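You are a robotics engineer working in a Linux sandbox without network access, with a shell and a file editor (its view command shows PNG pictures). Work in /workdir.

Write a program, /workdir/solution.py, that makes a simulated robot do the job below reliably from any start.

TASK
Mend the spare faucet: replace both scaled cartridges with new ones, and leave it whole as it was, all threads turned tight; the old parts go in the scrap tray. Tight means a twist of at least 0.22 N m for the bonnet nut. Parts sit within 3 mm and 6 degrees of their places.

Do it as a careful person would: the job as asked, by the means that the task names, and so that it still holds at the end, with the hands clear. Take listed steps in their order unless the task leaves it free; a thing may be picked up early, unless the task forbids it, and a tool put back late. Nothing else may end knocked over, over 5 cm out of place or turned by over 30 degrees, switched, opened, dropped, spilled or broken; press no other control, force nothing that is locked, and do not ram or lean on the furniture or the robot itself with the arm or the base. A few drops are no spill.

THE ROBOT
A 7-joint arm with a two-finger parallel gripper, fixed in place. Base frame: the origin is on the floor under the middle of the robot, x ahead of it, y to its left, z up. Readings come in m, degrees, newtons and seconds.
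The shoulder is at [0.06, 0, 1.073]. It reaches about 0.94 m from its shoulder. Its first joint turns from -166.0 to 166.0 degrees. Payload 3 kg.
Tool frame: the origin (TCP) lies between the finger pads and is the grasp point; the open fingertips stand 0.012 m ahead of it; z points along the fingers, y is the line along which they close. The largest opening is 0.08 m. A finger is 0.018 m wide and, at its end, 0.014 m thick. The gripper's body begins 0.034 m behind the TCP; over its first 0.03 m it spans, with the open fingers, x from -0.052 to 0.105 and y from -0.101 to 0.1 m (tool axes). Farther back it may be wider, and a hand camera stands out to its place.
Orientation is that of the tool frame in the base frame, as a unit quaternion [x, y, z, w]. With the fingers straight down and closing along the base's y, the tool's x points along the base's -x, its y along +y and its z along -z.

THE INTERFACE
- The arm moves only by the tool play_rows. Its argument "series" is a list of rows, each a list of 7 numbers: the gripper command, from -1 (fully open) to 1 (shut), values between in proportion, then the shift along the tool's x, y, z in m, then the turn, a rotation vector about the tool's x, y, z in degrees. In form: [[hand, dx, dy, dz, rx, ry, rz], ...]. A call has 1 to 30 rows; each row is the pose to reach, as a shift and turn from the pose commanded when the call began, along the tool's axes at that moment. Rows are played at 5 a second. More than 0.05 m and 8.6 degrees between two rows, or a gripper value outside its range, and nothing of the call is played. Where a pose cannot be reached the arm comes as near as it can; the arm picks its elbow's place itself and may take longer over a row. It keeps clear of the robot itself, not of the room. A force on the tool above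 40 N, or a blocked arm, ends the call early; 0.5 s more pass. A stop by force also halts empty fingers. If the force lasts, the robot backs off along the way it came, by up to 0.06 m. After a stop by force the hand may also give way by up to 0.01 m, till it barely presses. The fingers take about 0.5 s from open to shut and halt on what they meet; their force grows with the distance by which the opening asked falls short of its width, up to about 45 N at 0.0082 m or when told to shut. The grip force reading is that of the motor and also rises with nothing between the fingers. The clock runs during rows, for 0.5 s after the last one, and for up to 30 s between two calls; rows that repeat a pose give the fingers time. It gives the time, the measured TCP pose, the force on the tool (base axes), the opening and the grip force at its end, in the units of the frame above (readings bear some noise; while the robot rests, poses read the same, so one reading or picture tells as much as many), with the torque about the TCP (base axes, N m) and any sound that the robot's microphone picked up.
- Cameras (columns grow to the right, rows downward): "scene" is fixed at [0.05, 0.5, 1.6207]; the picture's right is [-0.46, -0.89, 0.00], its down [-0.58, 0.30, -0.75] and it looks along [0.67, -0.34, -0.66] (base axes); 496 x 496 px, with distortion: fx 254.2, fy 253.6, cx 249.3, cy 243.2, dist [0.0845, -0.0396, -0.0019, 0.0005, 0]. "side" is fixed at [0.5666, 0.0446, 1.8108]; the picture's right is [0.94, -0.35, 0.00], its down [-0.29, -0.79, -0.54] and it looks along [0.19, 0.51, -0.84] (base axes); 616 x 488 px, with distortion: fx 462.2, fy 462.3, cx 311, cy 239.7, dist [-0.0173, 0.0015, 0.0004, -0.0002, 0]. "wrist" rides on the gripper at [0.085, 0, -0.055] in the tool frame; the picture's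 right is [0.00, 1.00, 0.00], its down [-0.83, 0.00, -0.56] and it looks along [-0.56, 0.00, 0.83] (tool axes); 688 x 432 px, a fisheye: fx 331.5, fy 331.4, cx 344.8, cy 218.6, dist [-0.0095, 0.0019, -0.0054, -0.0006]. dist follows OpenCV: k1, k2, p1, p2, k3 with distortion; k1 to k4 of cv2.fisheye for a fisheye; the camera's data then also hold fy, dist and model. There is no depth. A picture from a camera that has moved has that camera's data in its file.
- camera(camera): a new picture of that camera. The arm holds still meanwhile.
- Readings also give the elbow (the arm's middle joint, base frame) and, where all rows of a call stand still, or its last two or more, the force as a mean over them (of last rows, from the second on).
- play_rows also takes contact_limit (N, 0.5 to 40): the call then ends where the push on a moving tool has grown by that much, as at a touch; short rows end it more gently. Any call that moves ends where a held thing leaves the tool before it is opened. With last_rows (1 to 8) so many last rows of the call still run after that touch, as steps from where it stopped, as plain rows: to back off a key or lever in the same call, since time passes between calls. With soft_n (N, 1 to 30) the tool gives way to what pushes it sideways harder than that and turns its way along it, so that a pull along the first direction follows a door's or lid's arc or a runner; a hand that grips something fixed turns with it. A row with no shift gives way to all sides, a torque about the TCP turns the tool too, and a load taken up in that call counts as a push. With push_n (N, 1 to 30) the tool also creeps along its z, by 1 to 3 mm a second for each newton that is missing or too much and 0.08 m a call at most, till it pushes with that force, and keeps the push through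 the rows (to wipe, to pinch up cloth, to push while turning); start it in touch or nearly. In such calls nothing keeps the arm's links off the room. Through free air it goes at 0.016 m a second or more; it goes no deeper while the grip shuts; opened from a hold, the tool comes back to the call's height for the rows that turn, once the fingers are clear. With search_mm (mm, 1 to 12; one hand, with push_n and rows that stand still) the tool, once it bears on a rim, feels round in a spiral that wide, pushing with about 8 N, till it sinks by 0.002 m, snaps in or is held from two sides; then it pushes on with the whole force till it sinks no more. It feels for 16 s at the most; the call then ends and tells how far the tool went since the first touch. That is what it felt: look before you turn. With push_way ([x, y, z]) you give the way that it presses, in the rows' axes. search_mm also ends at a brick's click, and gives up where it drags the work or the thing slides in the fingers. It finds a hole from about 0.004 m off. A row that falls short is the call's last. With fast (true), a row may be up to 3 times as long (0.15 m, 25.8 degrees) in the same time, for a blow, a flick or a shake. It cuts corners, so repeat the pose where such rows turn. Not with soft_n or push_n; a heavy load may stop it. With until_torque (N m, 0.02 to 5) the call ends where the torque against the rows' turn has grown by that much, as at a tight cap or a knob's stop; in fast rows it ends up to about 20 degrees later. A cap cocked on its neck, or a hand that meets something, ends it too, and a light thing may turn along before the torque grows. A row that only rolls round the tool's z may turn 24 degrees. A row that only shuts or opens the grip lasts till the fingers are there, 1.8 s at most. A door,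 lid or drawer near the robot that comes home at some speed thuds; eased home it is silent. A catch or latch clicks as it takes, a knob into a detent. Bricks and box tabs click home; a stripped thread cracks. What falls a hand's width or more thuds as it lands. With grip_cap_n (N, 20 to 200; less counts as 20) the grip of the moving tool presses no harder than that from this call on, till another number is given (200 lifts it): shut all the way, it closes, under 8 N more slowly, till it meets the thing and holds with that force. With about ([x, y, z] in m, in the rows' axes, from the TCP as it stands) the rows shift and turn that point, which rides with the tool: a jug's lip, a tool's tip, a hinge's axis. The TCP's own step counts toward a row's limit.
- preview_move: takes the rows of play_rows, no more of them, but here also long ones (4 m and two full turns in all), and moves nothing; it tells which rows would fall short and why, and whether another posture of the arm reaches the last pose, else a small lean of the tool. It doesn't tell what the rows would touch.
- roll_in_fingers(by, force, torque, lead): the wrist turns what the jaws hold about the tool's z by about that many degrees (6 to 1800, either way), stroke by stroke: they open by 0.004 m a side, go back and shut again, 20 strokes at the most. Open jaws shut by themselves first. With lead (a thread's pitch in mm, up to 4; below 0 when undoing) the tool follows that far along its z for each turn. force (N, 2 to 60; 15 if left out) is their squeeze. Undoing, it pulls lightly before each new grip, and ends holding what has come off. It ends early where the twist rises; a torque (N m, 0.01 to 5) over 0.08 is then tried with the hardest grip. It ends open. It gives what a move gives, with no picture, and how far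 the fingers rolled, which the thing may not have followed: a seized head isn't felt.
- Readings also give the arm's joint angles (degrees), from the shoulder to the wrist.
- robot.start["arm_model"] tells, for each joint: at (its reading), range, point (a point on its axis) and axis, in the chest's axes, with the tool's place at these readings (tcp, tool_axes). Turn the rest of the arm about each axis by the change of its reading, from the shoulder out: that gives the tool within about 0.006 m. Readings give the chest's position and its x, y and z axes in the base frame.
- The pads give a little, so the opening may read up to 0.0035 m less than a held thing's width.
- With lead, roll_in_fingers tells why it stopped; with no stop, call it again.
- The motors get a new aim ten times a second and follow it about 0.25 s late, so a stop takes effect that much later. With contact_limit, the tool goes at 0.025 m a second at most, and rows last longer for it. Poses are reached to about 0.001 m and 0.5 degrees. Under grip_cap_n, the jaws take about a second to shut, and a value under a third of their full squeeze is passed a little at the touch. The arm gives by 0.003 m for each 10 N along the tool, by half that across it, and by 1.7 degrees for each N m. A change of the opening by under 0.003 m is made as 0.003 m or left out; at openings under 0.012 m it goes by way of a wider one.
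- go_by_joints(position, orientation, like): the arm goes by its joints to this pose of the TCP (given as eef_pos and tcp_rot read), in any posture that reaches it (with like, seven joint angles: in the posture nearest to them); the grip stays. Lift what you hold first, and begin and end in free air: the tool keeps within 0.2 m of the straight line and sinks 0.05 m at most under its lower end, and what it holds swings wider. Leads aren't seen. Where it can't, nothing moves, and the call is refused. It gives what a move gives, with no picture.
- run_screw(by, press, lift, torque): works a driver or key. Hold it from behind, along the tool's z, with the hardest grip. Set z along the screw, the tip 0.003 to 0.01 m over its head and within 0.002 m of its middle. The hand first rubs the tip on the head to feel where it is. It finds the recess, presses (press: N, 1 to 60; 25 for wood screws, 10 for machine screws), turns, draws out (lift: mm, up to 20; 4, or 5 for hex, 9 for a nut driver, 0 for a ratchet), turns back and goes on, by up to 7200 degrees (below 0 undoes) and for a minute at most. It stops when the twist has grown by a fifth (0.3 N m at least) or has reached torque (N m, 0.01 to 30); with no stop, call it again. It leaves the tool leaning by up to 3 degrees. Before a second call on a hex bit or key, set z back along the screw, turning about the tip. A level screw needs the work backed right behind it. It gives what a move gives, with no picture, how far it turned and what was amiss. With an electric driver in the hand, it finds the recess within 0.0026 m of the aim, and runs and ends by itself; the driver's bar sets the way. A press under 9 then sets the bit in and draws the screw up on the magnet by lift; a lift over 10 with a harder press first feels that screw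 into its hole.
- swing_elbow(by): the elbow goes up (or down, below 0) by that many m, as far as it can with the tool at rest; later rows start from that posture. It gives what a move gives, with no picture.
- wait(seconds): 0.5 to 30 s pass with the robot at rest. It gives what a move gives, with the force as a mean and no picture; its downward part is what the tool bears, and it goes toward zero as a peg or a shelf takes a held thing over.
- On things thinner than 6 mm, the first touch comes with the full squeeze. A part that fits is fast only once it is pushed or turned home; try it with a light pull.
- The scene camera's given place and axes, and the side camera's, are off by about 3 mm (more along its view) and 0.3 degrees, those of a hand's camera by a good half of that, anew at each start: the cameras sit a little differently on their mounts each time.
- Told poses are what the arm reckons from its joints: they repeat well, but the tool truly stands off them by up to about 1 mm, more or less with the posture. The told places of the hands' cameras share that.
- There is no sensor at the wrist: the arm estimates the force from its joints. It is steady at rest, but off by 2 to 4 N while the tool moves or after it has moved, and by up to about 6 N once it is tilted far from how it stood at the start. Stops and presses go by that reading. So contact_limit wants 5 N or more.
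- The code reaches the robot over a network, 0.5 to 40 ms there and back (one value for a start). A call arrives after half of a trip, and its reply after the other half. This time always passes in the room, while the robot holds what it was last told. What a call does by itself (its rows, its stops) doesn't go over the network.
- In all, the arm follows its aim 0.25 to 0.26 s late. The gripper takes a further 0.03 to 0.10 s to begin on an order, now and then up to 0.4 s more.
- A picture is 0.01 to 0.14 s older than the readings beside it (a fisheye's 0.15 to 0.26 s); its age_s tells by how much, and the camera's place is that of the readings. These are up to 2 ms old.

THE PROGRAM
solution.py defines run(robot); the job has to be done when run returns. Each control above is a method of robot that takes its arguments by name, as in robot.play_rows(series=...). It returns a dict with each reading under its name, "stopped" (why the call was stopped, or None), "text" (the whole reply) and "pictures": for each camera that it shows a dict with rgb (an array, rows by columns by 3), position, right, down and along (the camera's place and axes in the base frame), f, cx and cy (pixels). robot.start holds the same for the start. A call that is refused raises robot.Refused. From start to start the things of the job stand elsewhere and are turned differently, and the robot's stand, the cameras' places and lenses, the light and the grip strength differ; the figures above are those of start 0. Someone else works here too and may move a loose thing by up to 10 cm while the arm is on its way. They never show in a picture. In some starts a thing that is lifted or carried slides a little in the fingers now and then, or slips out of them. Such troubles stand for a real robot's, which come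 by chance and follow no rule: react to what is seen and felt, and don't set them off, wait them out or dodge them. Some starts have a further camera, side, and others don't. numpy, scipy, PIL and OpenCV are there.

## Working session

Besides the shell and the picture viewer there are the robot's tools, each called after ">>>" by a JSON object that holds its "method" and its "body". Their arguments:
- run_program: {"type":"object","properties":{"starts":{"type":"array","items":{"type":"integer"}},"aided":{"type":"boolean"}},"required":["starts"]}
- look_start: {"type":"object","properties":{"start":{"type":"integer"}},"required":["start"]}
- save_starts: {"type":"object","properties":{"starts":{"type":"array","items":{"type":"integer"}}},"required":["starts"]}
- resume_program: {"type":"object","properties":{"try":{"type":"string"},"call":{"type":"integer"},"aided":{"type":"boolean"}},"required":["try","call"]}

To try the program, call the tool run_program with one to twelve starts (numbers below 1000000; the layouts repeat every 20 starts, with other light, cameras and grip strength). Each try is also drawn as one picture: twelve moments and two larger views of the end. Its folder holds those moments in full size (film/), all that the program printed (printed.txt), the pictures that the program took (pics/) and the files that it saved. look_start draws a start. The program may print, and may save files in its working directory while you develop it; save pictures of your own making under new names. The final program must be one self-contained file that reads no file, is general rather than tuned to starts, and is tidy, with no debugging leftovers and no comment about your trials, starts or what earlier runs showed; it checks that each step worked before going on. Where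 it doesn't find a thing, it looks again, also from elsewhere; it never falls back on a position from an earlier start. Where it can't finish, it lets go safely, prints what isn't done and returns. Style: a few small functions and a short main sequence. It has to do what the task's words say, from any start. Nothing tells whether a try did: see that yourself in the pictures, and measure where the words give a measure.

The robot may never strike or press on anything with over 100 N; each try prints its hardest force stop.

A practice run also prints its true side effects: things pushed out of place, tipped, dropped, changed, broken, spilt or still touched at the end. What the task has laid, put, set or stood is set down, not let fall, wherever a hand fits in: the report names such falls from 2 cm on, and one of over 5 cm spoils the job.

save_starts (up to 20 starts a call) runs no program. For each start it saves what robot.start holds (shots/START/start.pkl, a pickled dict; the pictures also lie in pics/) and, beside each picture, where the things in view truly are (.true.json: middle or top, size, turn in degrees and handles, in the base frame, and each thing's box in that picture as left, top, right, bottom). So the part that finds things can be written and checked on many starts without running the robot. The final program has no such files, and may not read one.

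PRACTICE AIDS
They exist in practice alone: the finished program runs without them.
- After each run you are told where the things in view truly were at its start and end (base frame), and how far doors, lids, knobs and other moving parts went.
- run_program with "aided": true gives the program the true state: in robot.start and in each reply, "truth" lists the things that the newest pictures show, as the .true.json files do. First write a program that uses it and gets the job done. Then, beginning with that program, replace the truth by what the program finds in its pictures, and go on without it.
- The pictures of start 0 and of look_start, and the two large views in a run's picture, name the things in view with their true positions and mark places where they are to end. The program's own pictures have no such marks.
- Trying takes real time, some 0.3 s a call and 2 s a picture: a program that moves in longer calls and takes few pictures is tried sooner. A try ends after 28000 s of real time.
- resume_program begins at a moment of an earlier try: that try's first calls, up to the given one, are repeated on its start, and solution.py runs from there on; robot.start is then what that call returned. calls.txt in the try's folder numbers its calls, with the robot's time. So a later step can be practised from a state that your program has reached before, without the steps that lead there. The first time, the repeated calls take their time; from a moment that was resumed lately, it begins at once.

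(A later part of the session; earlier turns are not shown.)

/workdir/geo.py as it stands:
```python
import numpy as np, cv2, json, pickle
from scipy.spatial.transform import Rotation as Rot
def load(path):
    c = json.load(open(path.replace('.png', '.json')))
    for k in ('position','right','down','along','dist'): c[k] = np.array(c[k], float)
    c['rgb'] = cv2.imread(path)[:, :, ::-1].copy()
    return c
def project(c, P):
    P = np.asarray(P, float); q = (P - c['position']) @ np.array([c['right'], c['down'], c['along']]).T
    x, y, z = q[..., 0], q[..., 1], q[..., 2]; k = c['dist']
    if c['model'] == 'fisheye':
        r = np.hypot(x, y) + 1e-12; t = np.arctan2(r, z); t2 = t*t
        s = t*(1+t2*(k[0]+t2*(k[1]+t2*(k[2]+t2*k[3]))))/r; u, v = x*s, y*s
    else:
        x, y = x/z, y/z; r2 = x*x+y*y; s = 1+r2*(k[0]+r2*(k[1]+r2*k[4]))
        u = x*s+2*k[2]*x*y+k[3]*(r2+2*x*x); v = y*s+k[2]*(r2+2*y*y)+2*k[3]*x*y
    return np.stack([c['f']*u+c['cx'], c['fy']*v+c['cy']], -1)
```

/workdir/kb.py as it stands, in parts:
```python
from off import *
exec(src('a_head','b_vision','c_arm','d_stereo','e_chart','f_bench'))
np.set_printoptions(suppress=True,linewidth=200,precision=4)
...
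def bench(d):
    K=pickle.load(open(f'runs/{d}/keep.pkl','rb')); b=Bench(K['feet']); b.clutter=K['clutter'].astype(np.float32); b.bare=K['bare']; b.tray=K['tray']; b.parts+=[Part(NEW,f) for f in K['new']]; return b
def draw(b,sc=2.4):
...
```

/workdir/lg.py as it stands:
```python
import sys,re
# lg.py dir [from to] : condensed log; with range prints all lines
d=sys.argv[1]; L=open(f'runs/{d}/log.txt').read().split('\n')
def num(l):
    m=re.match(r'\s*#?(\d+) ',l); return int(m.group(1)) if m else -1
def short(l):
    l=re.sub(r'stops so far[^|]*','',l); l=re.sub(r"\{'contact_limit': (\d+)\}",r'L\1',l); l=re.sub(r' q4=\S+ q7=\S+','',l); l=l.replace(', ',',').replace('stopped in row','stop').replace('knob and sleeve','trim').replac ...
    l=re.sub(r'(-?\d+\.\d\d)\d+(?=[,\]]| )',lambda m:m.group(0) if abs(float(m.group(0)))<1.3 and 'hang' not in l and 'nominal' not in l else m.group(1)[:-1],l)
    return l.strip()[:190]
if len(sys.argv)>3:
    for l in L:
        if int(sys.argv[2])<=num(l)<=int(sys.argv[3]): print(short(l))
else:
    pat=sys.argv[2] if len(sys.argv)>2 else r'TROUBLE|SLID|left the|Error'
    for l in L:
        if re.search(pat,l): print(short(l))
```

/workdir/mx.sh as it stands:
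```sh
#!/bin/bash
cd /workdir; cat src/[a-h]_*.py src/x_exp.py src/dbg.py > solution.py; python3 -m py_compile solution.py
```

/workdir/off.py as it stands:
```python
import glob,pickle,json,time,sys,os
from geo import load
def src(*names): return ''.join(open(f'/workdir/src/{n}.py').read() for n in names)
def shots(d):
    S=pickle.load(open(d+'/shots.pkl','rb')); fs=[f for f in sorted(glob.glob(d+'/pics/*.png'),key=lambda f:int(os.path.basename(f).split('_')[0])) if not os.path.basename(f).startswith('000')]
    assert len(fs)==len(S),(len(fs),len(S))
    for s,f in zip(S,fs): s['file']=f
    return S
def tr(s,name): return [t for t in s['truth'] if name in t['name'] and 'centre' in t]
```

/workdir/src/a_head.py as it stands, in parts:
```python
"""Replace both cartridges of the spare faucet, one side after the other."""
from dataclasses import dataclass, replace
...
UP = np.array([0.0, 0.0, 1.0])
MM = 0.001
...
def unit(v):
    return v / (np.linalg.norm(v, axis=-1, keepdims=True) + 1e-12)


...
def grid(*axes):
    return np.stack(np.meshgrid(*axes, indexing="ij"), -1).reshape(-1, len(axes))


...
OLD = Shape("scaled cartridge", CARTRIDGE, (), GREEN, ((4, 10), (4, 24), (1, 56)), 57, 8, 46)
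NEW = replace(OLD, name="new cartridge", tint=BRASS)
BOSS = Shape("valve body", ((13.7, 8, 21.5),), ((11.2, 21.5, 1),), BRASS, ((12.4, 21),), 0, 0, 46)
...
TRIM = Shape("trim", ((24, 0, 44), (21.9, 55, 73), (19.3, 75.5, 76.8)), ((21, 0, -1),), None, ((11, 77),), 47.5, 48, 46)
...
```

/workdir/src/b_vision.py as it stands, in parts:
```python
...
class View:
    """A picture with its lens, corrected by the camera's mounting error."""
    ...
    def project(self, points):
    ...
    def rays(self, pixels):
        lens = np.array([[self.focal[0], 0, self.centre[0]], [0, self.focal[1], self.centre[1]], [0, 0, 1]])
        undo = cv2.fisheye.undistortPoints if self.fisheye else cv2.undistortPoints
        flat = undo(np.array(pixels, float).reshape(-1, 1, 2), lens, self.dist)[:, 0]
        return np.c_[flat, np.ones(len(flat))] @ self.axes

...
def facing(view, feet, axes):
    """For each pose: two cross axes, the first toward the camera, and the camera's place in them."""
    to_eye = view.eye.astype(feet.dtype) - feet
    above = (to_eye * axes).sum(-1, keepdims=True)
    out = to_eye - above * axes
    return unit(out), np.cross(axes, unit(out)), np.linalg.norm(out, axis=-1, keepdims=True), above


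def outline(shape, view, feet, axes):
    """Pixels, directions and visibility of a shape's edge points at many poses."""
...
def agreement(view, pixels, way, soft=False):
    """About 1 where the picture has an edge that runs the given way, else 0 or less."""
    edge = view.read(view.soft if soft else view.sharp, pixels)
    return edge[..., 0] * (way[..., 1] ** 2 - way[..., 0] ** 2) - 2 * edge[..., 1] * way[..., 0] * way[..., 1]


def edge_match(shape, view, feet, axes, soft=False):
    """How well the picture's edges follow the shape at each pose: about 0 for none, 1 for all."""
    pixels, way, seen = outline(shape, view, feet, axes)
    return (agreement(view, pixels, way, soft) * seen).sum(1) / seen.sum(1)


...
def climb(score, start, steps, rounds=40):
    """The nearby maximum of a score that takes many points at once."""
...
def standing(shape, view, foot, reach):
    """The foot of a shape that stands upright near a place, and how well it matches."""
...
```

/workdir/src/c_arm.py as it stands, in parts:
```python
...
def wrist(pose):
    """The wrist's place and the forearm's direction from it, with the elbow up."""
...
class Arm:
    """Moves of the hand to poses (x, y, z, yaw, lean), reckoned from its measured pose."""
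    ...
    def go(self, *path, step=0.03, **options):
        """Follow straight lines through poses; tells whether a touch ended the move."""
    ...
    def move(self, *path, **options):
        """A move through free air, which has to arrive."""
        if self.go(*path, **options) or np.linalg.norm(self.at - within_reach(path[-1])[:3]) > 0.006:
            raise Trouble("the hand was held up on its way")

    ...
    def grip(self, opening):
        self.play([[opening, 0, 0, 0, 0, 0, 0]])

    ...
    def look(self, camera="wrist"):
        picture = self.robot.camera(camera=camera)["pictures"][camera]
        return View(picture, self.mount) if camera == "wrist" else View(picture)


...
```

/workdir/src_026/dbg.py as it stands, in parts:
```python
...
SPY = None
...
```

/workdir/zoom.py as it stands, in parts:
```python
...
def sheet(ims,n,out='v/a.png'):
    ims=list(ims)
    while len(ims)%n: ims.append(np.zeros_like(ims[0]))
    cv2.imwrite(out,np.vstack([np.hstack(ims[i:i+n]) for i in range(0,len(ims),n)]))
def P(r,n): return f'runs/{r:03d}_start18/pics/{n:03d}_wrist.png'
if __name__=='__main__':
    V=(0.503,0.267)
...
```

```bash
cd /workdir; for s in 1 13; do n=$(grep -m1 TROUBLE runs/029_start$s/log.txt | sed 's/ *#\([0-9]*\).*/\1/'); echo == $s; python3 lg.py 029_start$s $((n-11)) $n | cut -c1-175; done; n=$(grep -m1 TROUBLE runs/029_start11/log.txt | sed 's/ *#\([0-9]*\).*/\1/'); echo == 11; python3 lg.py 029_start11 $((n-12)) $n | cut -c1-175
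```

```text
== 1
125 [258.8] lift new n=2 L35 p=[0.4605,0.5344,0.936] yaw=52.7 lean=-0.1 F=[-0.4,-1.1,-0.9] Mz=-0.07 w=0.008 gf=37.0
126 [259.7] lift new n=2  p=[0.4608,0.5351,0.9497] yaw=52.7 lean=-0.1 F=[0.0,-1.5,-2.0] Mz=0.03 w=0.008 gf=36.6
#127 [260] hang new [2.0,-0.1,-1.4,4.75] 0.5 ERR [1.5,3.1,1.3] t0
#127 [260] nominal [0.1,-0.0,56.9] ERR [-0.2,1.1,-0.3] t0
#127 [260] grip new [53.2,-0.0503] 4
128 [262.3] offer new n=7  p=[0.5793,0.4334,1.012] yaw=53.3 lean=-0.1 F=[0.2,0.4,-1.7] Mz=0.03 w=0.008 gf=36.6
#129 [262] hang new [1.5,-0.25,-1.1,4.8] 0.4 ERR [1.5,3.9,1.4] t0
#129 [262] nominal [0.1,-0.0,56.9] ERR [-0.7,1.4,0.0] t0
#129 [262] see valve body [0.581,0.4332,0.9058] moved [1.3,0.4375,0.0] match 0.5237
130 [263.9] offer new n=2 L12 p=[0.5816,0.4332,1.0001] yaw=53.3 lean=-0.1 F=[-0.9,-1.1,-0.8] Mz=0.01 w=0.008 gf=37.1
131 [264.8] offer new n=2 L12 p=[0.5816,0.4332,1.0] yaw=53.3 lean=-0.1 F=[-0.9,-1.0,-0.8] Mz=0.0 w=0.008 gf=37.0
132 [267.3] offer new n=6 L8 p=[0.5803,0.4338,0.9751] yaw=53.3 lean=-0.1 F=[-1.0,-1.4,-0.5] Mz=0.2 w=0.0078 gf=37.0 stop 5: TOUCH
133 [268.7] offer new n=5 L8 p=[0.5806,0.4337,0.9751] yaw=53.3 lean=-0.1 F=[-3.3,-1.1,0.0] Mz=0.2 w=0.0078 gf=37.3 stop 4: TOUCH
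#133 [269] gap [-0.453,0.3931,12.3]
134 [272.2] push n=15 L20 p=[0.5812,0.433,0.965] yaw=53.3 lean=-0.2 F=[-3.3,-3.1,10.8] Mz=0.07 w=0.0078 gf=37.0
135 [273.6] push n=1  p=[0.5812,0.4329,0.9648] yaw=53.3 lean=-0.2 F=[-0.1,-1.4,0.0] Mz=0.11 w=0.0209 gf=0.1
136 [274.9] push n=4  p=[0.5813,0.433,0.9955] yaw=53.2 lean=-0.2 F=[-1.1,-0.4,-0.3] Mz=-0.01 w=0.0209 gf=0.1
#136 [275] TROUBLE the hand was held up on its way
== 13
121 [245.4] lift new n=2 L35 p=[0.5718,0.6495,0.9371] yaw=51.5 lean=-9.9 F=[-0.2,1.4,-0.2] Mz=-0.06 w=0.0078 gf=40.2
122 [246.3] lift new n=2  p=[0.5733,0.649,0.9482] yaw=51.5 lean=-9.9 F=[0.5,1.2,0.4] Mz=0.1 w=0.0078 gf=39.9
#123 [246] hang new [-0.6,0.3,-0.3,1.0] 0.4 ERR [2.1,1.5,-0.4] t0
#123 [246] nominal [9.7,0.0,55.9] ERR [1.4,-0.0,-0.6] t0
#123 [246] grip new [51.7,-9.9] 4
124 [249.2] offer new n=6  p=[0.6069,0.5348,1.0129] yaw=51.5 lean=-9.9 F=[0.2,2.2,1.1] Mz=-0.02 w=0.0078 gf=39.6
#125 [249] hang new [-1.1,0.0,0.3,1.0] 0.4 ERR [2.2,2.4,-0.3] t0
#125 [249] nominal [9.7,0.0,55.9] ERR [1.0,0.8,0.1] t0
#125 [249] see valve body [0.6094,0.5361,0.906] moved [2.1,1.1875,0.0] match 0.4657
126 [251.1] offer new n=2 L12 p=[0.61,0.5355,1.0007] yaw=52.0 lean=-9.8 F=[-0.4,1.6,0.6] Mz=0.08 w=0.0078 gf=40.3
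127 [252.0] offer new n=2 L12 p=[0.6095,0.5366,1.0004] yaw=51.4 lean=-10.3 F=[0.2,1.3,1.0] Mz=-0.02 w=0.0078 gf=39.6
128 [254.2] offer new n=6 L8 p=[0.6087,0.5359,0.979] yaw=52.0 lean=-9.8 F=[0.2,1.6,-1.0] Mz=0.01 w=0.0078 gf=39.7 stop 5: TOUCH
129 [255.8] offer new n=5 L8 p=[0.609,0.5362,0.9783] yaw=51.5 lean=-9.7 F=[-0.6,-0.5,0.7] Mz=0.02 w=0.0078 gf=40.5 stop 4: TOUCH
#129 [256] gap [-0.3931,0.1235,15.5]
130 [260.0] push n=18 L20 p=[0.6094,0.5364,0.9701] yaw=51.5 lean=-10.0 F=[-2.8,-3.1,16.2] Mz=0.07 w=0.0078 gf=39.4
131 [261.8] push n=1  p=[0.6094,0.5365,0.9701] yaw=51.6 lean=-10.0 F=[1.0,0.6,1.4] Mz=0.07 w=0.021 gf=0.0
132 [263.1] push n=4  p=[0.6094,0.5364,0.9915] yaw=51.6 lean=-10.0 F=[0.4,0.7,0.7] Mz=-0.12 w=0.021 gf=0.0
#132 [263] TROUBLE the hand was held up on its way
== 11
33 [76.4] grasp hot trim n=2 L12 p=[0.6267,0.5168,1.0033] yaw=42.5 lean=-0.0 F=[1.4,-0.6,-0.2] Mz=0.02 w=0.0607 gf=0.1
34 [77.3] grasp hot trim n=2 L12 p=[0.627,0.5177,1.0024] yaw=41.9 lean=-0.0 F=[0.7,0.2,-0.4] Mz=0.04 w=0.0607 gf=0.1
35 [80.4] grasp hot trim n=6 L8 p=[0.626,0.5175,0.9538] yaw=42.5 lean=-0.0 F=[2.0,0.2,-0.3] Mz=0.13 w=0.0607 gf=0.1
36 [81.8] grasp hot trim n=1  p=[0.6263,0.5171,0.9538] yaw=42.5 lean=-0.0 F=[2.2,-0.3,-0.3] Mz=0.05 w=0.0461 gf=30.8
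37 [83.4] lift hot trim n=2 L35 p=[0.6261,0.5175,0.9738] yaw=42.5 lean=-0.0 F=[2.4,-0.4,-1.3] Mz=0.04 w=0.0461 gf=31.1 heard: pop
38 [85.1] lift hot trim n=6  p=[0.6264,0.5169,1.0353] yaw=42.5 lean=-0.0 F=[1.9,-0.9,-0.3] Mz=0.02 w=0.0461 gf=31.0
#39 [85] hang hot trim [-4.3,-0.1,0.4,4.3] 0.2 ERR [4.4,5.1,0.5] t1
#39 [85] nominal [-0.4,-0.0,47.6] ERR [-1.3,0.2,0.7] t1
#39 [85] SLID
#39 [85] spot hot trim [0.5175,0.5425,0.9077,-47.5,4.3] room [4.0] spare 0.021
40 [95.3] set hot trim n=22  p=[0.5149,0.5461,0.9426] yaw=-47.2 lean=4.3 F=[2.7,-0.3,-0.4] Mz=0.01 w=0.0461 gf=30.6
41 [96.7] set hot trim n=4  p=[0.515,0.5459,0.9409] yaw=-47.7 lean=4.7 F=[1.8,-0.3,-1.1] Mz=0.11 w=0.0461 gf=30.7
#42 [97] hang hot trim [-1.6,0.6,19.5,7.75] 0.2 ERR [7.7,-3.1,-17.7] t5
#42 [97] nominal [-7.9,-0.1,47.7] ERR [2.8,1.0,0.6] t5
#42 [97] SLID
43 [99.1] set hot trim n=2 L12 p=[0.5155,0.5429,0.9288] yaw=-47.6 lean=12.1 F=[1.4,-0.3,-0.5] Mz=0.12 w=0.0461 gf=30.7
44 [100.0] set hot trim n=2 L12 p=[0.5154,0.5429,0.9289] yaw=-47.6 lean=12.1 F=[1.4,-0.3,-0.5] Mz=0.13 w=0.0461 gf=30.8
45 [101.5] set hot trim n=5 L5 p=[0.5167,0.5433,0.9195] yaw=-47.6 lean=12.1 F=[0.6,-0.9,-1.5] Mz=0.09 w=0.0461 gf=30.5
#45 [102] gap [0.7336,0.0496,-8.1]
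#45 [102] TROUBLE the hot trim did not get down to the counter
```

```bash
cd /workdir && n=$(grep -m1 TROUBLE runs/029_start0/log.txt | sed 's/ *#\([0-9]*\).*/\1/'); echo == 0; python3 lg.py 029_start0 $((n-16)) $n | cut -c1-165;  n=$(grep -m1 "offer new" runs/029_start12/log.txt | cut -d' ' -f1); echo == 12; python3 lg.py 029_start12 $((n+3)) $((n+15)) | cut -c1-165; for s in 0 1 2 12 13; do python3 lg.py 029_start$s 'heights|see new' | cut -c1-130; done
```

```text
== 0
129 [259.8] set new n=4  p=[0.5029,0.663,0.955] yaw=61.9 lean=-19.9 F=[-1.4,-0.2,-0.5] Mz=-0.13 w=0.0207 gf=0.0
130 [260.6] grasp new n=1  p=[0.5029,0.6631,0.9549] yaw=61.9 lean=-19.9 F=[-1.6,-0.2,-0.4] Mz=-0.14 w=0.0207 gf=0.0
#130 [261] grip new [200.3,50.0] 1
131 [266.8] grasp new n=22  p=[0.6226,0.559,0.9703] yaw=134.4 lean=16.9 F=[-0.2,-0.1,0.0] Mz=0.09 w=0.0207 gf=0.1
132 [270.7] grasp new n=17  p=[0.7037,0.6516,0.9624] yaw=-159.6 lean=50.1 F=[-1.4,0.8,-0.9] Mz=-0.05 w=0.0207 gf=0.1
#133 [271] heights [0.581,0.627]
#133 [271] see new [0.6993,0.6508,0.8655] moved [-3.6,-0.6875,0.75] match 0.6265 ERR [-0.7,-0.2,-0.5] t0
134 [272.1] grasp new n=2 L12 p=[0.6992,0.6512,0.9545] yaw=-159.6 lean=50.1 F=[-0.2,0.9,-0.5] Mz=0.02 w=0.0207 gf=0.1
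135 [274.5] grasp new n=5 L8 p=[0.6993,0.6504,0.922] yaw=-159.6 lean=50.1 F=[-1.8,0.0,0.6] Mz=0.03 w=0.0207 gf=0.1
136 [275.4] grasp new n=1  p=[0.6992,0.6502,0.923] yaw=-159.7 lean=50.1 F=[-1.4,0.0,2.5] Mz=-0.23 w=0.0078 gf=44.6
137 [276.9] lift new n=2 L35 p=[0.6992,0.65,0.942] yaw=-159.6 lean=50.1 F=[-1.5,1.1,-2.1] Mz=-0.29 w=0.0078 gf=45.4
138 [277.9] lift new n=2  p=[0.6987,0.6508,0.9557] yaw=-159.4 lean=50.1 F=[-0.3,1.0,-1.7] Mz=-0.06 w=0.0078 gf=44.9
#139 [278] hang new [0.25,-0.1,17.8,2.5] 0.3 ERR [-3.0,-1.6,-17.9] t2
#139 [278] nominal [-43.8,-0.0,37.1] ERR [0.2,-0.4,-0.8] t2
#139 [278] SLID
#139 [278] grip new [135.3,52.5] 4
#139 [278] spot new [0.51,0.5275,0.9165,185.5,52.5] room [3.0] spare 0.0285
#139 [278] hazard 0.0543
140 [289.8] set new n=22  p=[0.5098,0.5278,0.9662] yaw=-174.8 lean=52.6 F=[-0.6,1.3,-1.1] Mz=-0.05 w=0.0078 gf=45.0
141 [290.5] set new n=1  p=[0.5097,0.5278,0.9671] yaw=-174.1 lean=52.6 F=[-0.5,1.4,-1.4] Mz=-0.02 w=0.0078 gf=45.2
#142 [290] hang new [-5.3,0.3,33.5,7.25] 0.7 ERR [-15.9,-2.0,-37.0] t4
#142 [290] nominal [-59.1,-0.1,45.4] ERR [-1.2,-0.0,-17.5] t4
#142 [290] SLID
143 [292.2] set new n=2 L12 p=[0.5134,0.5284,0.9557] yaw=-174.5 lean=59.7 F=[-1.4,0.5,0.2] Mz=0.27 w=0.0078 gf=45.3
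144 [293.1] set new n=2 L12 p=[0.5119,0.5279,0.9546] yaw=-174.5 lean=59.7 F=[-0.2,0.4,0.1] Mz=-0.04 w=0.0078 gf=45.4
145 [294.6] set new n=5 L5 p=[0.5131,0.528,0.9467] yaw=-174.6 lean=59.8 F=[-1.6,1.5,0.5] Mz=-0.02 w=0.0078 gf=44.8
#145 [295] gap [0.4462,-0.1359,-8.0]
#145 [295] TROUBLE the new did not get down to the counter
== 12
126 [258.2] offer new n=6 L8 p=[0.4545,0.5842,0.9846] yaw=117.6 lean=-14.3 F=[0.9,0.4,0.4] Mz=0.02 w=0.0078 gf=30.2 stop 5: TOUCH
127 [259.5] offer new n=5 L8 p=[0.4541,0.5833,0.9845] yaw=117.7 lean=-14.3 F=[-0.4,1.5,0.9] Mz=-0.01 w=0.0078 gf=30.4 stop 4: TOUCH
#127 [260] gap [-0.6207,-0.2293,20.6]
128 [260.4] offer new n=2  p=[0.4546,0.5829,0.9992] yaw=117.7 lean=-14.3 F=[1.5,0.6,0.8] Mz=-0.17 w=0.0078 gf=29.8
129 [261.5] offer new n=2  p=[0.4554,0.583,1.013] yaw=117.6 lean=-14.6 F=[0.9,0.6,0.5] Mz=-0.07 w=0.0078 gf=30.5
#130 [262] hang new [3.5,0.3,-2.8,-0.25] 0.4 ERR [1.5,-1.4,1.9] t6
#130 [262] nominal [12.5,0.6,56.1] ERR [-1.3,3.4,-0.5] t6
#130 [262] SLID
#130 [262] see valve body [0.4534,0.5843,0.9064] moved [0.125,-0.625,0.0] match 0.7099
131 [263.1] offer new n=2 L12 p=[0.4518,0.5877,1.0012] yaw=117.7 lean=-14.8 F=[1.9,-1.1,0.1] Mz=-0.14 w=0.0078 gf=29.6
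132 [265.7] offer new n=6 L8 p=[0.4529,0.5868,0.9753] yaw=117.7 lean=-14.7 F=[2.2,-1.5,0.0] Mz=-0.03 w=0.0078 gf=30.0 stop 5: TOUCH
133 [267.1] offer new n=5 L8 p=[0.4526,0.5875,0.9753] yaw=117.6 lean=-14.2 F=[4.1,-2.3,1.7] Mz=-0.04 w=0.0078 gf=29.8 stop 4: TOUCH
#133 [267] gap [0.4767,-0.0535,13.8]
134 [270.6] push n=16 L20 p=[0.4524,0.5874,0.9705] yaw=117.4 lean=-14.6 F=[2.9,-3.7,1.5] Mz=-0.05 w=0.0078 gf=30.1 stop 15: TOUCH
135 [273.4] push n=12 L20 p=[0.4523,0.5873,0.9703] yaw=117.7 lean=-14.7 F=[2.8,-4.3,1.8] Mz=-0.11 w=0.0078 gf=29.7 stop 11: TOUCH
136 [276.1] push n=12 L20 p=[0.4526,0.5875,0.9702] yaw=117.4 lean=-14.4 F=[2.3,-5.5,2.1] Mz=-0.07 w=0.0078 gf=30.2 stop 11: TOUCH
137 [277.9] push n=1  p=[0.4526,0.5874,0.9701] yaw=117.3 lean=-14.6 F=[2.0,0.0,0.8] Mz=-0.03 w=0.0208 gf=0.1
138 [279.2] push n=4  p=[0.4516,0.5888,1.0021] yaw=117.8 lean=-13.8 F=[1.8,-0.1,0.8] Mz=-0.17 w=0.0208 gf=0.1
#138 [279] grip new [56.05,0.0] 4
#116 [238] heights [0.342,0.442]
#116 [238] see new [0.6486,0.6333,0.8655] moved [-1.1875,1.0625,-0.375] match 0.4416 ERR [0.6,1.3,-0.5] t0
#133 [271] heights [0.581,0.627]
#133 [271] see new [0.6993,0.6508,0.8655] moved [-3.6,-0.6875,0.75] match 0.6265 ERR [-0.7,-0.2,-0.5] t0
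#121 [253] heights [0.599,0.432]
#121 [253] see new [0.4606,0.5343,0.8598] moved [0.625,-0.4375,1.5] match 0.5995 ERR [-0.4,1.3,-0.2] t0
#115 [246] heights [0.407,0.361]
#115 [246] see new [0.5794,0.7244,0.8599] moved [-4.3,-4.6,3.0] match 0.4075 ERR [-0.6,-0.6,-0.1] t0
#119 [260] heights [0.467,0.289]
#119 [260] see new [0.5804,0.7269,0.8599] moved [1.0625,2.5,0.0] match 0.4667 ERR [0.4,1.9,-0.1] t0
#115 [244] heights [0.284,0.342]
#115 [244] see new [0.4972,0.6926,0.8664] moved [-0.5,0.3125,-0.75] match 0.3424 ERR [-0.7,0.6,0.4] t0
#159 [318] see new [0.4518,0.5893,0.9064] moved [-1.6,4.9,0.0] match 0.357 ERR [-1.2,4.3,-5.6] t6
#161 [320] see new [0.4516,0.589,0.9064] moved [-0.125,-0.25,0.0] match 0.3982 ERR [-1.4,4.0,-5.6] t6
#168 [331] see new [0.4513,0.5903,0.9064] moved [-0.3125,1.25,0.0] match 0.3986 ERR [-1.7,5.3,-5.6] t7
#174 [341] see new [0.4516,0.5893,0.9064] moved [0.3125,-1.0,0.0] match 0.3825 ERR [-1.4,4.3,-5.6] t6
#181 [352] see new [0.4516,0.5895,0.9064] moved [-0.0625,0.1875,0.0] match 0.4109 ERR [-1.4,4.5,-5.6] t6
#187 [362] see new [0.4517,0.5901,0.9064] moved [0.125,0.625,0.0] match 0.4186 ERR [-1.3,5.1,-4.6] t7
#194 [373] see new [0.452,0.5891,0.9064] moved [0.25,-1.0,0.0] match 0.3738 ERR [-1.0,4.1,-4.6] t6
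#117 [239] heights [0.369,0.284]
#117 [239] see new [0.5726,0.6493,0.86] moved [-0.375,-1.1875,-1.125] match 0.3691 ERR [0.6,0.3,-0.0] t0
```

```bash
cd /workdir && cat > t14.py <<'E'
from off import *
import cv2,numpy as np
ims=[]
for d in ['029_start11','029_start0','029_start1','029_start2']:
    for s in shots('runs/'+d):
        if 'sleeve' in s['tag'] and s['tag'][:3] in('lif','set'):
            im=cv2.imread(s['file'])[130:432,170:520]; im=(255*(im/255.)**0.7).astype(np.uint8); cv2.putText(im,d[4:]+' '+str(s['call']),(3,14),0,.5,(0,255,255),1); ims.append(im)
from zoom import sheet
sheet(ims[:8],4)
E
python3 t14.py
```

```text
(no output)
```

View /workdir/v/a.png

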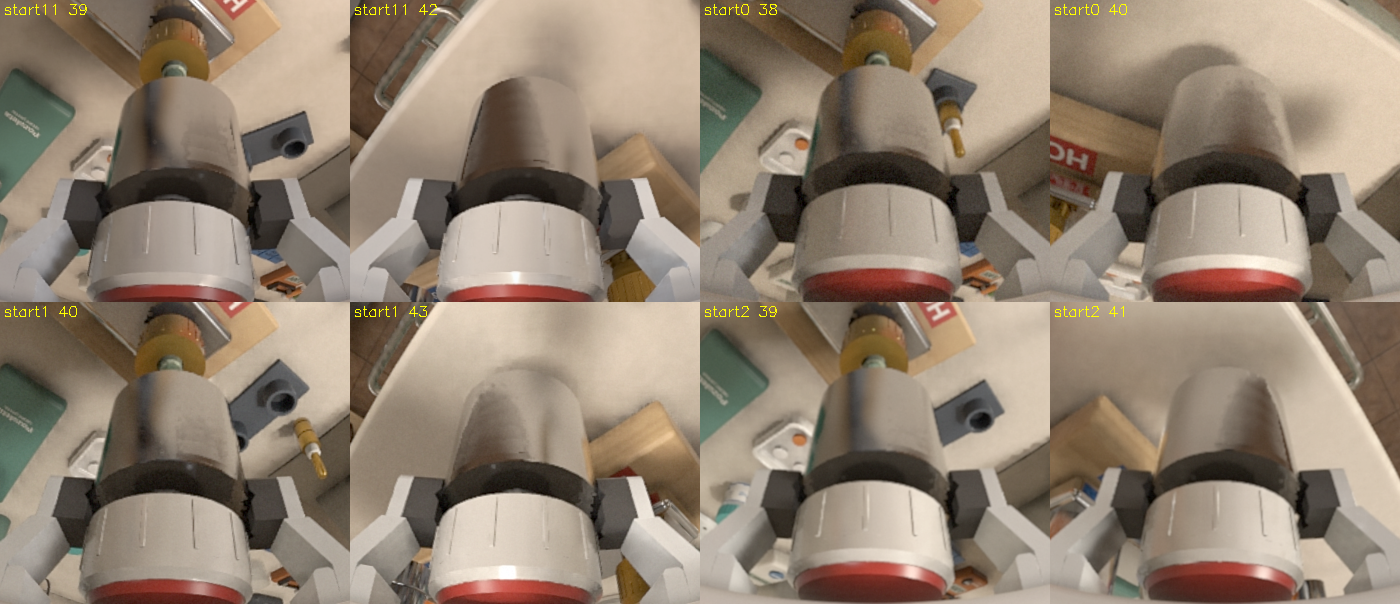

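```bash
cd /workdir && python3 lg.py 029_start12 140 150 | cut -c1-165; cat > t15.py <<'E'
from off import *
exec(src('a_head','b_vision','c_arm'))
from zoom import sheet
def data(pat,runs=('026','029')):
    for d in sorted(os.listdir('runs')):
        if d[:3] in runs and os.path.exists(f'runs/{d}/keep.pkl'):
            K=pickle.load(open(f'runs/{d}/keep.pkl','rb'))
            if K is None: continue
            for s in shots('runs/'+d):
                if s['camera']=='wrist' and re.search(pat,s['tag']): yield d,K,s,View(load(s['file']),K['mount'])
import re
def zoom(v,c,shape=None,foot=None,half=0.03,size=350,axis=UP,txt=''):
    a=unit(c-v.eye); r=unit(np.cross(a,UP)); dn=np.cross(a,r); u=np.linspace(-half,half,size); P=c+u[None,:,None]*r+u[:,None,None]*dn
    im=cv2.remap(v.rgb[:,:,::-1],v.project(P).astype(np.float32),None,cv2.INTER_CUBIC); im=(255*(im.clip(0,255)/255.)**0.7).astype(np.uint8).copy()
    if shape is not None:
        px,_,seen=outline(shape,v,foot[None],axis[None]); R=v.rays(px[0][seen[0]]); Q=v.eye+R*(((c-v.eye)@a)/(R@a))[:,None]-c
        for x,y in zip(Q@r,Q@dn): cv2.circle(im,(int((x+half)/2/half*size),int((y+half)/2/half*size)),1,(0,255,0),-1)
    cv2.putText(im,txt,(3,14),0,.5,(0,255,255),1)
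    return im
def valve(K,s):
    t=tr(s,'spare faucet')[0]; a=np.radians(t['yaw']); c=np.array(t['centre'])
    # knobs lie 0.0305 behind the faucet's middle, 0.075 to each side
    ex=np.array([np.cos(a),np.sin(a),0]); ey=np.cross(UP,ex)
    vs=[c+0.0305*ey+k*0.075*ex for k in(1,-1)]; v=min(vs,key=lambda v:np.linalg.norm(v[:2]-s['at'][:2])); v[2]=K['feet'][0,2]-0.045; return v
if __name__=='__main__':
    ims=[];last=None
    for d,K,s,v in data('offer new'):
        if d==last: continue
        last=d; f=valve(K,s); ims.append(zoom(v,f+0.028*UP,BOSS,f,half=0.035,size=450,txt=d+' '+str(s['call'])))
    sheet(ims[:6],3)
E
python3 t15.py
```

```text
140 [283.1] push n=1  p=[0.4535,0.5846,1.0023] yaw=56.2 lean=-0.1 F=[-1.4,-1.2,0.1] Mz=-0.1 w=0.0 gf=23.3
141 [284.0] push n=2 L12 p=[0.4535,0.5847,0.9987] yaw=56.2 lean=-0.2 F=[-0.8,-0.5,0.1] Mz=-0.15 w=0.0 gf=23.3
142 [285.1] push n=3 L6 p=[0.4537,0.5846,0.9941] yaw=56.2 lean=-0.2 F=[-0.6,-2.0,1.0] Mz=-0.23 w=0.0 gf=23.3 stop 1: TOUCH
143 [288.2] push n=22 L20 p=[0.4536,0.5848,0.9937] yaw=56.2 lean=-0.7 F=[-0.4,-2.2,4.3] Mz=-0.18 w=0.0 gf=23.2 stop 13: TOUCH
144 [291.3] push n=22 L20 p=[0.4544,0.5843,0.9931] yaw=56.2 lean=-0.1 F=[1.1,-1.9,3.5] Mz=-0.01 w=0.0 gf=23.2 stop 13: TOUCH
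145 [294.4] push n=22 L20 p=[0.453,0.5845,0.9926] yaw=56.3 lean=-0.3 F=[-0.4,-1.1,4.1] Mz=-0.09 w=0.0 gf=23.2 stop 13: TOUCH
146 [295.3] push n=2  p=[0.4547,0.583,1.0026] yaw=55.8 lean=0.6 F=[0.3,-0.3,0.9] Mz=-0.05 w=0.0 gf=23.6
#146 [295] top new 0.0062
147 [296.4] grasp bonnet nut n=1  p=[0.4544,0.5834,1.0025] yaw=55.8 lean=0.6 F=[0.5,-0.4,1.4] Mz=-0.03 w=0.0484 gf=0.1
#147 [296] grip bonnet nut [176.1,0.0] 3
148 [302.9] grasp bonnet nut n=22  p=[0.5364,0.5976,0.9612] yaw=176.4 lean=0.1 F=[1.3,0.0,1.7] Mz=-0.22 w=0.0484 gf=0.0
149 [305.2] grasp bonnet nut n=9  p=[0.5613,0.6028,0.9155] yaw=176.0 lean=0.2 F=[1.7,-1.3,0.3] Mz=-0.05 w=0.0484 gf=0.0
#150 [305] see bonnet nut [0.5624,0.6023,0.8604] moved [-0.125,-0.1875,0.0] match 0.7752 ERR [-0.6,0.3,0.9] t0
```

View /workdir/v/a.png

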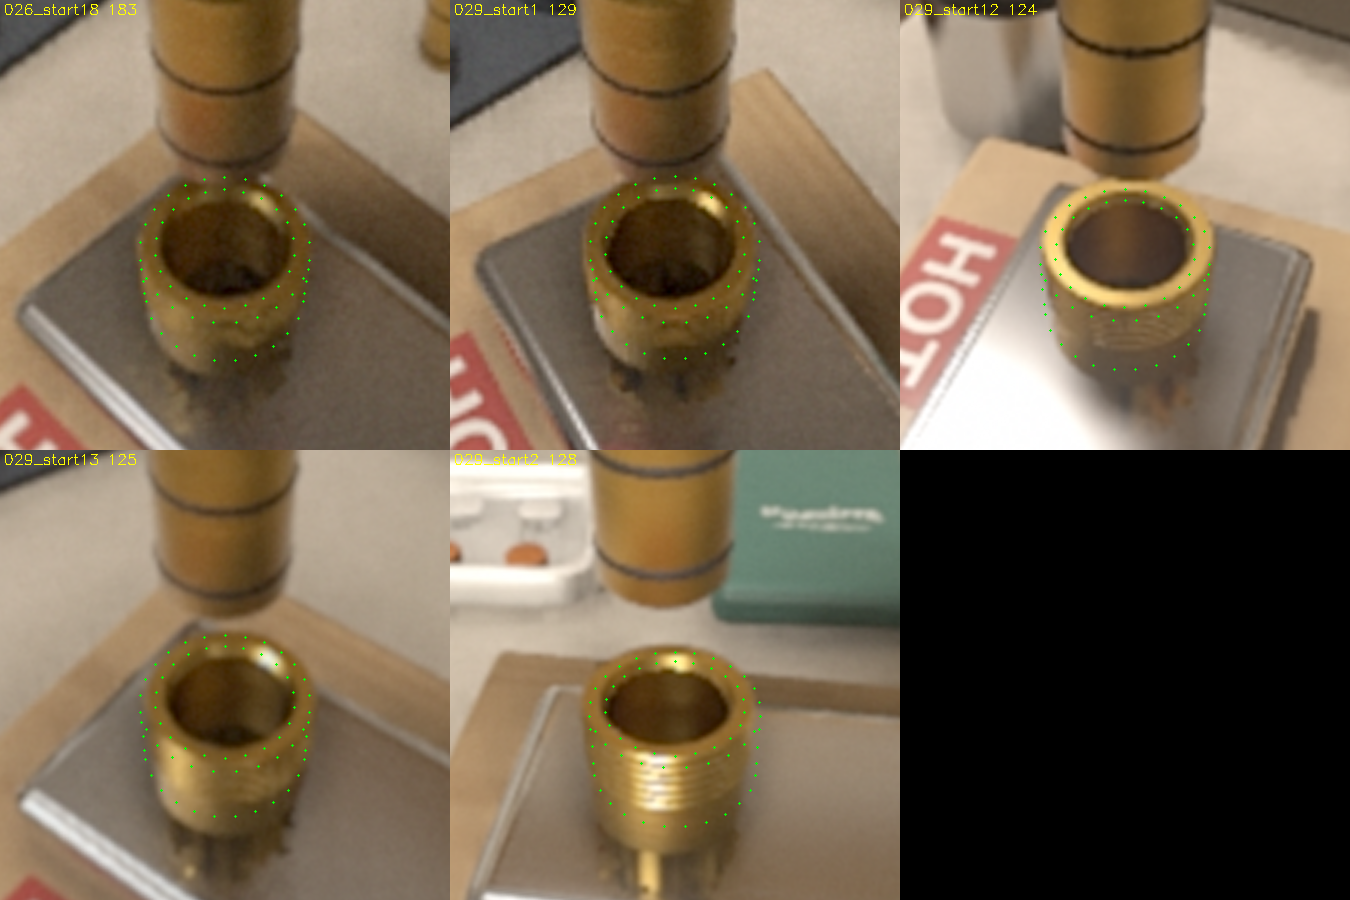

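```bash
cd /workdir && cat > src/x_exp.py <<'E'

def run(robot):
    arm = Arm(robot); arm.opening = 0
    def around(xy, z, tag, yaws=(-35, 25, 85, 145, 205)):
        SPY.tag = tag
        for y in (yaws if arm.yaw < 90 else yaws[::-1]):
            arm.move(np.r_[arm.at[:2], max(z, arm.at[2]), arm.yaw, 0], np.r_[xy, max(z, arm.at[2]), y, 0], np.r_[xy, z, y, 0]); arm.look()
    around([0.580, 0.432], 1.013, 'boss')
    arm.move(np.r_[0.55, 0.45, 1.06, 53, 0], np.r_[0.461, 0.534, 1.06, 53, 0], np.r_[0.461, 0.534, 0.93, 53, 0])
    arm.go(np.r_[0.461, 0.534, 0.91, 53, 0], contact_limit=5); arm.grip(0.021); arm.move(np.r_[0.461, 0.534, 0.957, 53, 0])
    around([0.461, 0.534], 0.957, 'new', (0, 30, 60, 150, 190))
    arm.grip(0.061)
    around([0.473, 0.452], 0.975, 'trim')
    arm.grip(0.021); arm.move(np.r_[arm.at[:2], 1.03, arm.yaw, 0])
    around([0.517, 0.152], 0.961, 'old', (-60, 0, 60, 120, 180))
E
./mx.sh
```

```text
(no output)
```

>>> {"method": "resume_program", "body": {"try": "029_start1", "call": 128, "aided": true}}

```text
start 1: the program ran to its end; ended at 342 s after 48 calls; force stops 0; side effects: none; picture: runs/030_start1/film.png
truly, at the start (base frame, m): spare faucet middle [0.539, 0.362, 0.919], turned -99.0 degrees; brass cartridge middle [0.587, 0.596, 0.894], turned -35.0 degrees; trim sleeve middle [0.58, 0.432, 0.928], turned -99.0 degrees; brass cartridge middle [0.461, 0.533, 0.894], turned 79.0 degrees; trim sleeve middle [0.557, 0.283, 0.928], turned -99.0 degrees; hot knob middle [0.58, 0.432, 0.968], turned -99.0 degrees; cold knob middle [0.557, 0.283, 0.968], turned -99.0 degrees; scrap tray top [0.52, 0.154, 0.864], turned -88.0 degrees; scrap tray middle [0.52, 0.154, 0.872], turned -88.0 degrees
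truly, at the end (base frame, m): spare faucet middle [0.539, 0.362, 0.919], turned -99.0 degrees; brass cartridge middle [0.587, 0.596, 0.894], turned -35.0 degrees; trim sleeve middle [0.473, 0.452, 0.882], turned 172.0 degrees; brass cartridge middle [0.461, 0.533, 0.894], turned 82.0 degrees; trim sleeve middle [0.557, 0.283, 0.928], turned -99.0 degrees; bonnet nut middle [0.676, 0.316, 0.873], turned -3.0 degrees; hot knob middle [0.472, 0.452, 0.921], turned 172.0 degrees; cold knob middle [0.557, 0.283, 0.968], turned -99.0 degrees; scaled cartridge middle [0.517, 0.152, 0.898], turned -100.0 degrees; scrap tray top [0.52, 0.154, 0.864], turned -88.0 degrees; scrap tray middle [0.52, 0.154, 0.872], turned -88.0 degrees; salt crock middle [0.768, 0.135, 0.898], turned -90.0 degrees; glass blending bowl middle [0.762, 0.272, 0.885], turned -90.0 degrees; top right bench drawer middle [0.616, 0.346, 0.714], slid to 0.0 (shut 0.0, open 0.359); tablet press middle [0.801, 0.38, 0.886], turned -90.0 degrees; salt scoop middle [0.875, 0.223, 0.87], turned -90.0 degrees
truly, parts that move: tablet press lever turns from 0 (shut) to 95 (open) degrees: 95 at the start, 95 to 95 on the way, 95 at the end; saturday morning lid turns from 0 (shut) to 110 (open) degrees: -0 at the start, -0 to -0 on the way, -0 at the end; friday morning lid turns from 0 (shut) to 110 (open) degrees: -0 at the start, -0 to -0 on the way, -0 at the end; thursday morning lid turns from 0 (shut) to 110 (open) degrees: -0 at the start, -0 to -0 on the way, -0 at the end; top right bench drawer slides from 0 (shut) to 359 (open) mm: 0 at the start, 0 to 0 on the way, 0 at the end
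cpu 1
```

```bash
cd /workdir && ls runs/030_start1/pics | head -5; cat > t16.py <<'E'
from t15 import *
K=pickle.load(open('runs/029_start1/keep.pkl','rb')); fl=K['feet'][0,2]-0.091
S=pickle.load(open('runs/030_start1/shots.pkl','rb')); fs=sorted(glob.glob('runs/030_start1/pics/*wrist.png'))[-len(S):]
G={}
for s,f in zip(S,fs): G.setdefault(s['tag'],[]).append(View(load(f),K['mount']))
P=dict(boss=(BOSS,[0.580,0.432,fl+.046]),new=(NEW,[0.461,0.533,fl]),trim=(TRIM,[0.473,0.452,fl]),old=(OLD,[0.517,0.152,fl+.004]))
def ringmap(views,foot,rs,zs,part='all'):
    a=np.linspace(-np.pi,np.pi,48,False); M=0
    RZ=grid(rs,zs)*MM
    for v in views:
        near,side,_,_=facing(v,foot[None],UP[None]); aa=a[np.cos(a)>0.1] if part=='near' else a[np.cos(a)<-0.1] if part=='far' else a
        rad=np.cos(aa)[:,None]*near+np.sin(aa)[:,None]*side; tan=np.cross(UP,rad)
        pts=foot+RZ[:,None,1:2]*UP+RZ[:,None,0:1]*rad; px=v.project(pts); way=unit(v.project(pts+0.0005*tan)-px)
        M=M+agreement(v,px,way).mean(1)
    return (M/len(views)).reshape(len(rs),len(zs))
if __name__=='__main__':
  from scipy.ndimage import maximum_filter
  ims=[]
  for k,(sh,f) in P.items():
    f=np.array(f); V=G[k]
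    sc=lambda xy:np.mean([edge_match(sh,v,np.c_[xy,np.full(len(xy),f[2])],np.tile(UP,(len(xy),1)),True) for v in V],0)
    xy,m=climb(sc,f[:2],[.001,.001]); f[:2]=xy
    print(k,f.round(4),'single views along/across:',[np.round(1000*np.array([(standing(sh,v,f,0.006)[0]-f)@e[0] for e in facing(v,f[None],UP[None])[:2]]),1).tolist() for v in V])
    rs=np.arange(2,28,.25); zs=np.arange(-3,(30 if k=='boss' else 84),.25)
    for part in('near','far'):
        M=ringmap(V,f,rs,zs,part); pk=np.argwhere((M==maximum_filter(M,9))&(M>0.6))
        print('  ',part,sorted([(float(zs[j]),float(rs[i]),round(float(M[i,j]),2)) for i,j in pk],key=lambda t:-t[2])[:12])
    ims+=[zoom(v,f+sh.length/2*UP,sh,f,half=0.04 if k!='boss' else 0.025,size=350,txt=k) for v in V[1:4:2]]
  sheet(ims,4)
E
python3 t16.py
```

```text
157_wrist.json
157_wrist.png
159_wrist.json
159_wrist.png
162_wrist.json
boss [0.5796 0.4316 0.9058] single views along/across: [[-1.5, 0.1], [-1.9, -0.6], [-2.2, -0.8], [-2.0, -0.3], [-2.0, -0.1]]
   near [(24.5, 10.75, 1.01)]
   far [(23.75, 10.75, 0.6)]
new [0.46   0.533  0.8598] single views along/across: [[-1.4, -0.0], [-1.1, 0.0], [-0.7, -0.3], [-1.4, -0.3], [-1.5, -0.2]]Traceback (most recent call last):
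  File "/workdir/t16.py", line 26, in <module>
    M=ringmap(V,f,rs,zs,part); pk=np.argwhere((M==maximum_filter(M,9))&(M>0.6))
  File "/workdir/t16.py", line 14, in ringmap
    M=M+agreement(v,px,way).mean(1)
        ~~~~~~~~~^^^^^^^^^^
  File "<string>", line 182, in agreement
  File "<string>", line 133, in read
cv2.error: OpenCV(4.12.0) /io/opencv/modules/imgproc/src/imgwarp.cpp:1713: error: (-215:Assertion failed) dst.cols < SHRT_MAX && dst.rows < SHRT_MAX && src.cols < SHRT_MAX && src.rows < SHRT_MAX in function 'remap'
```

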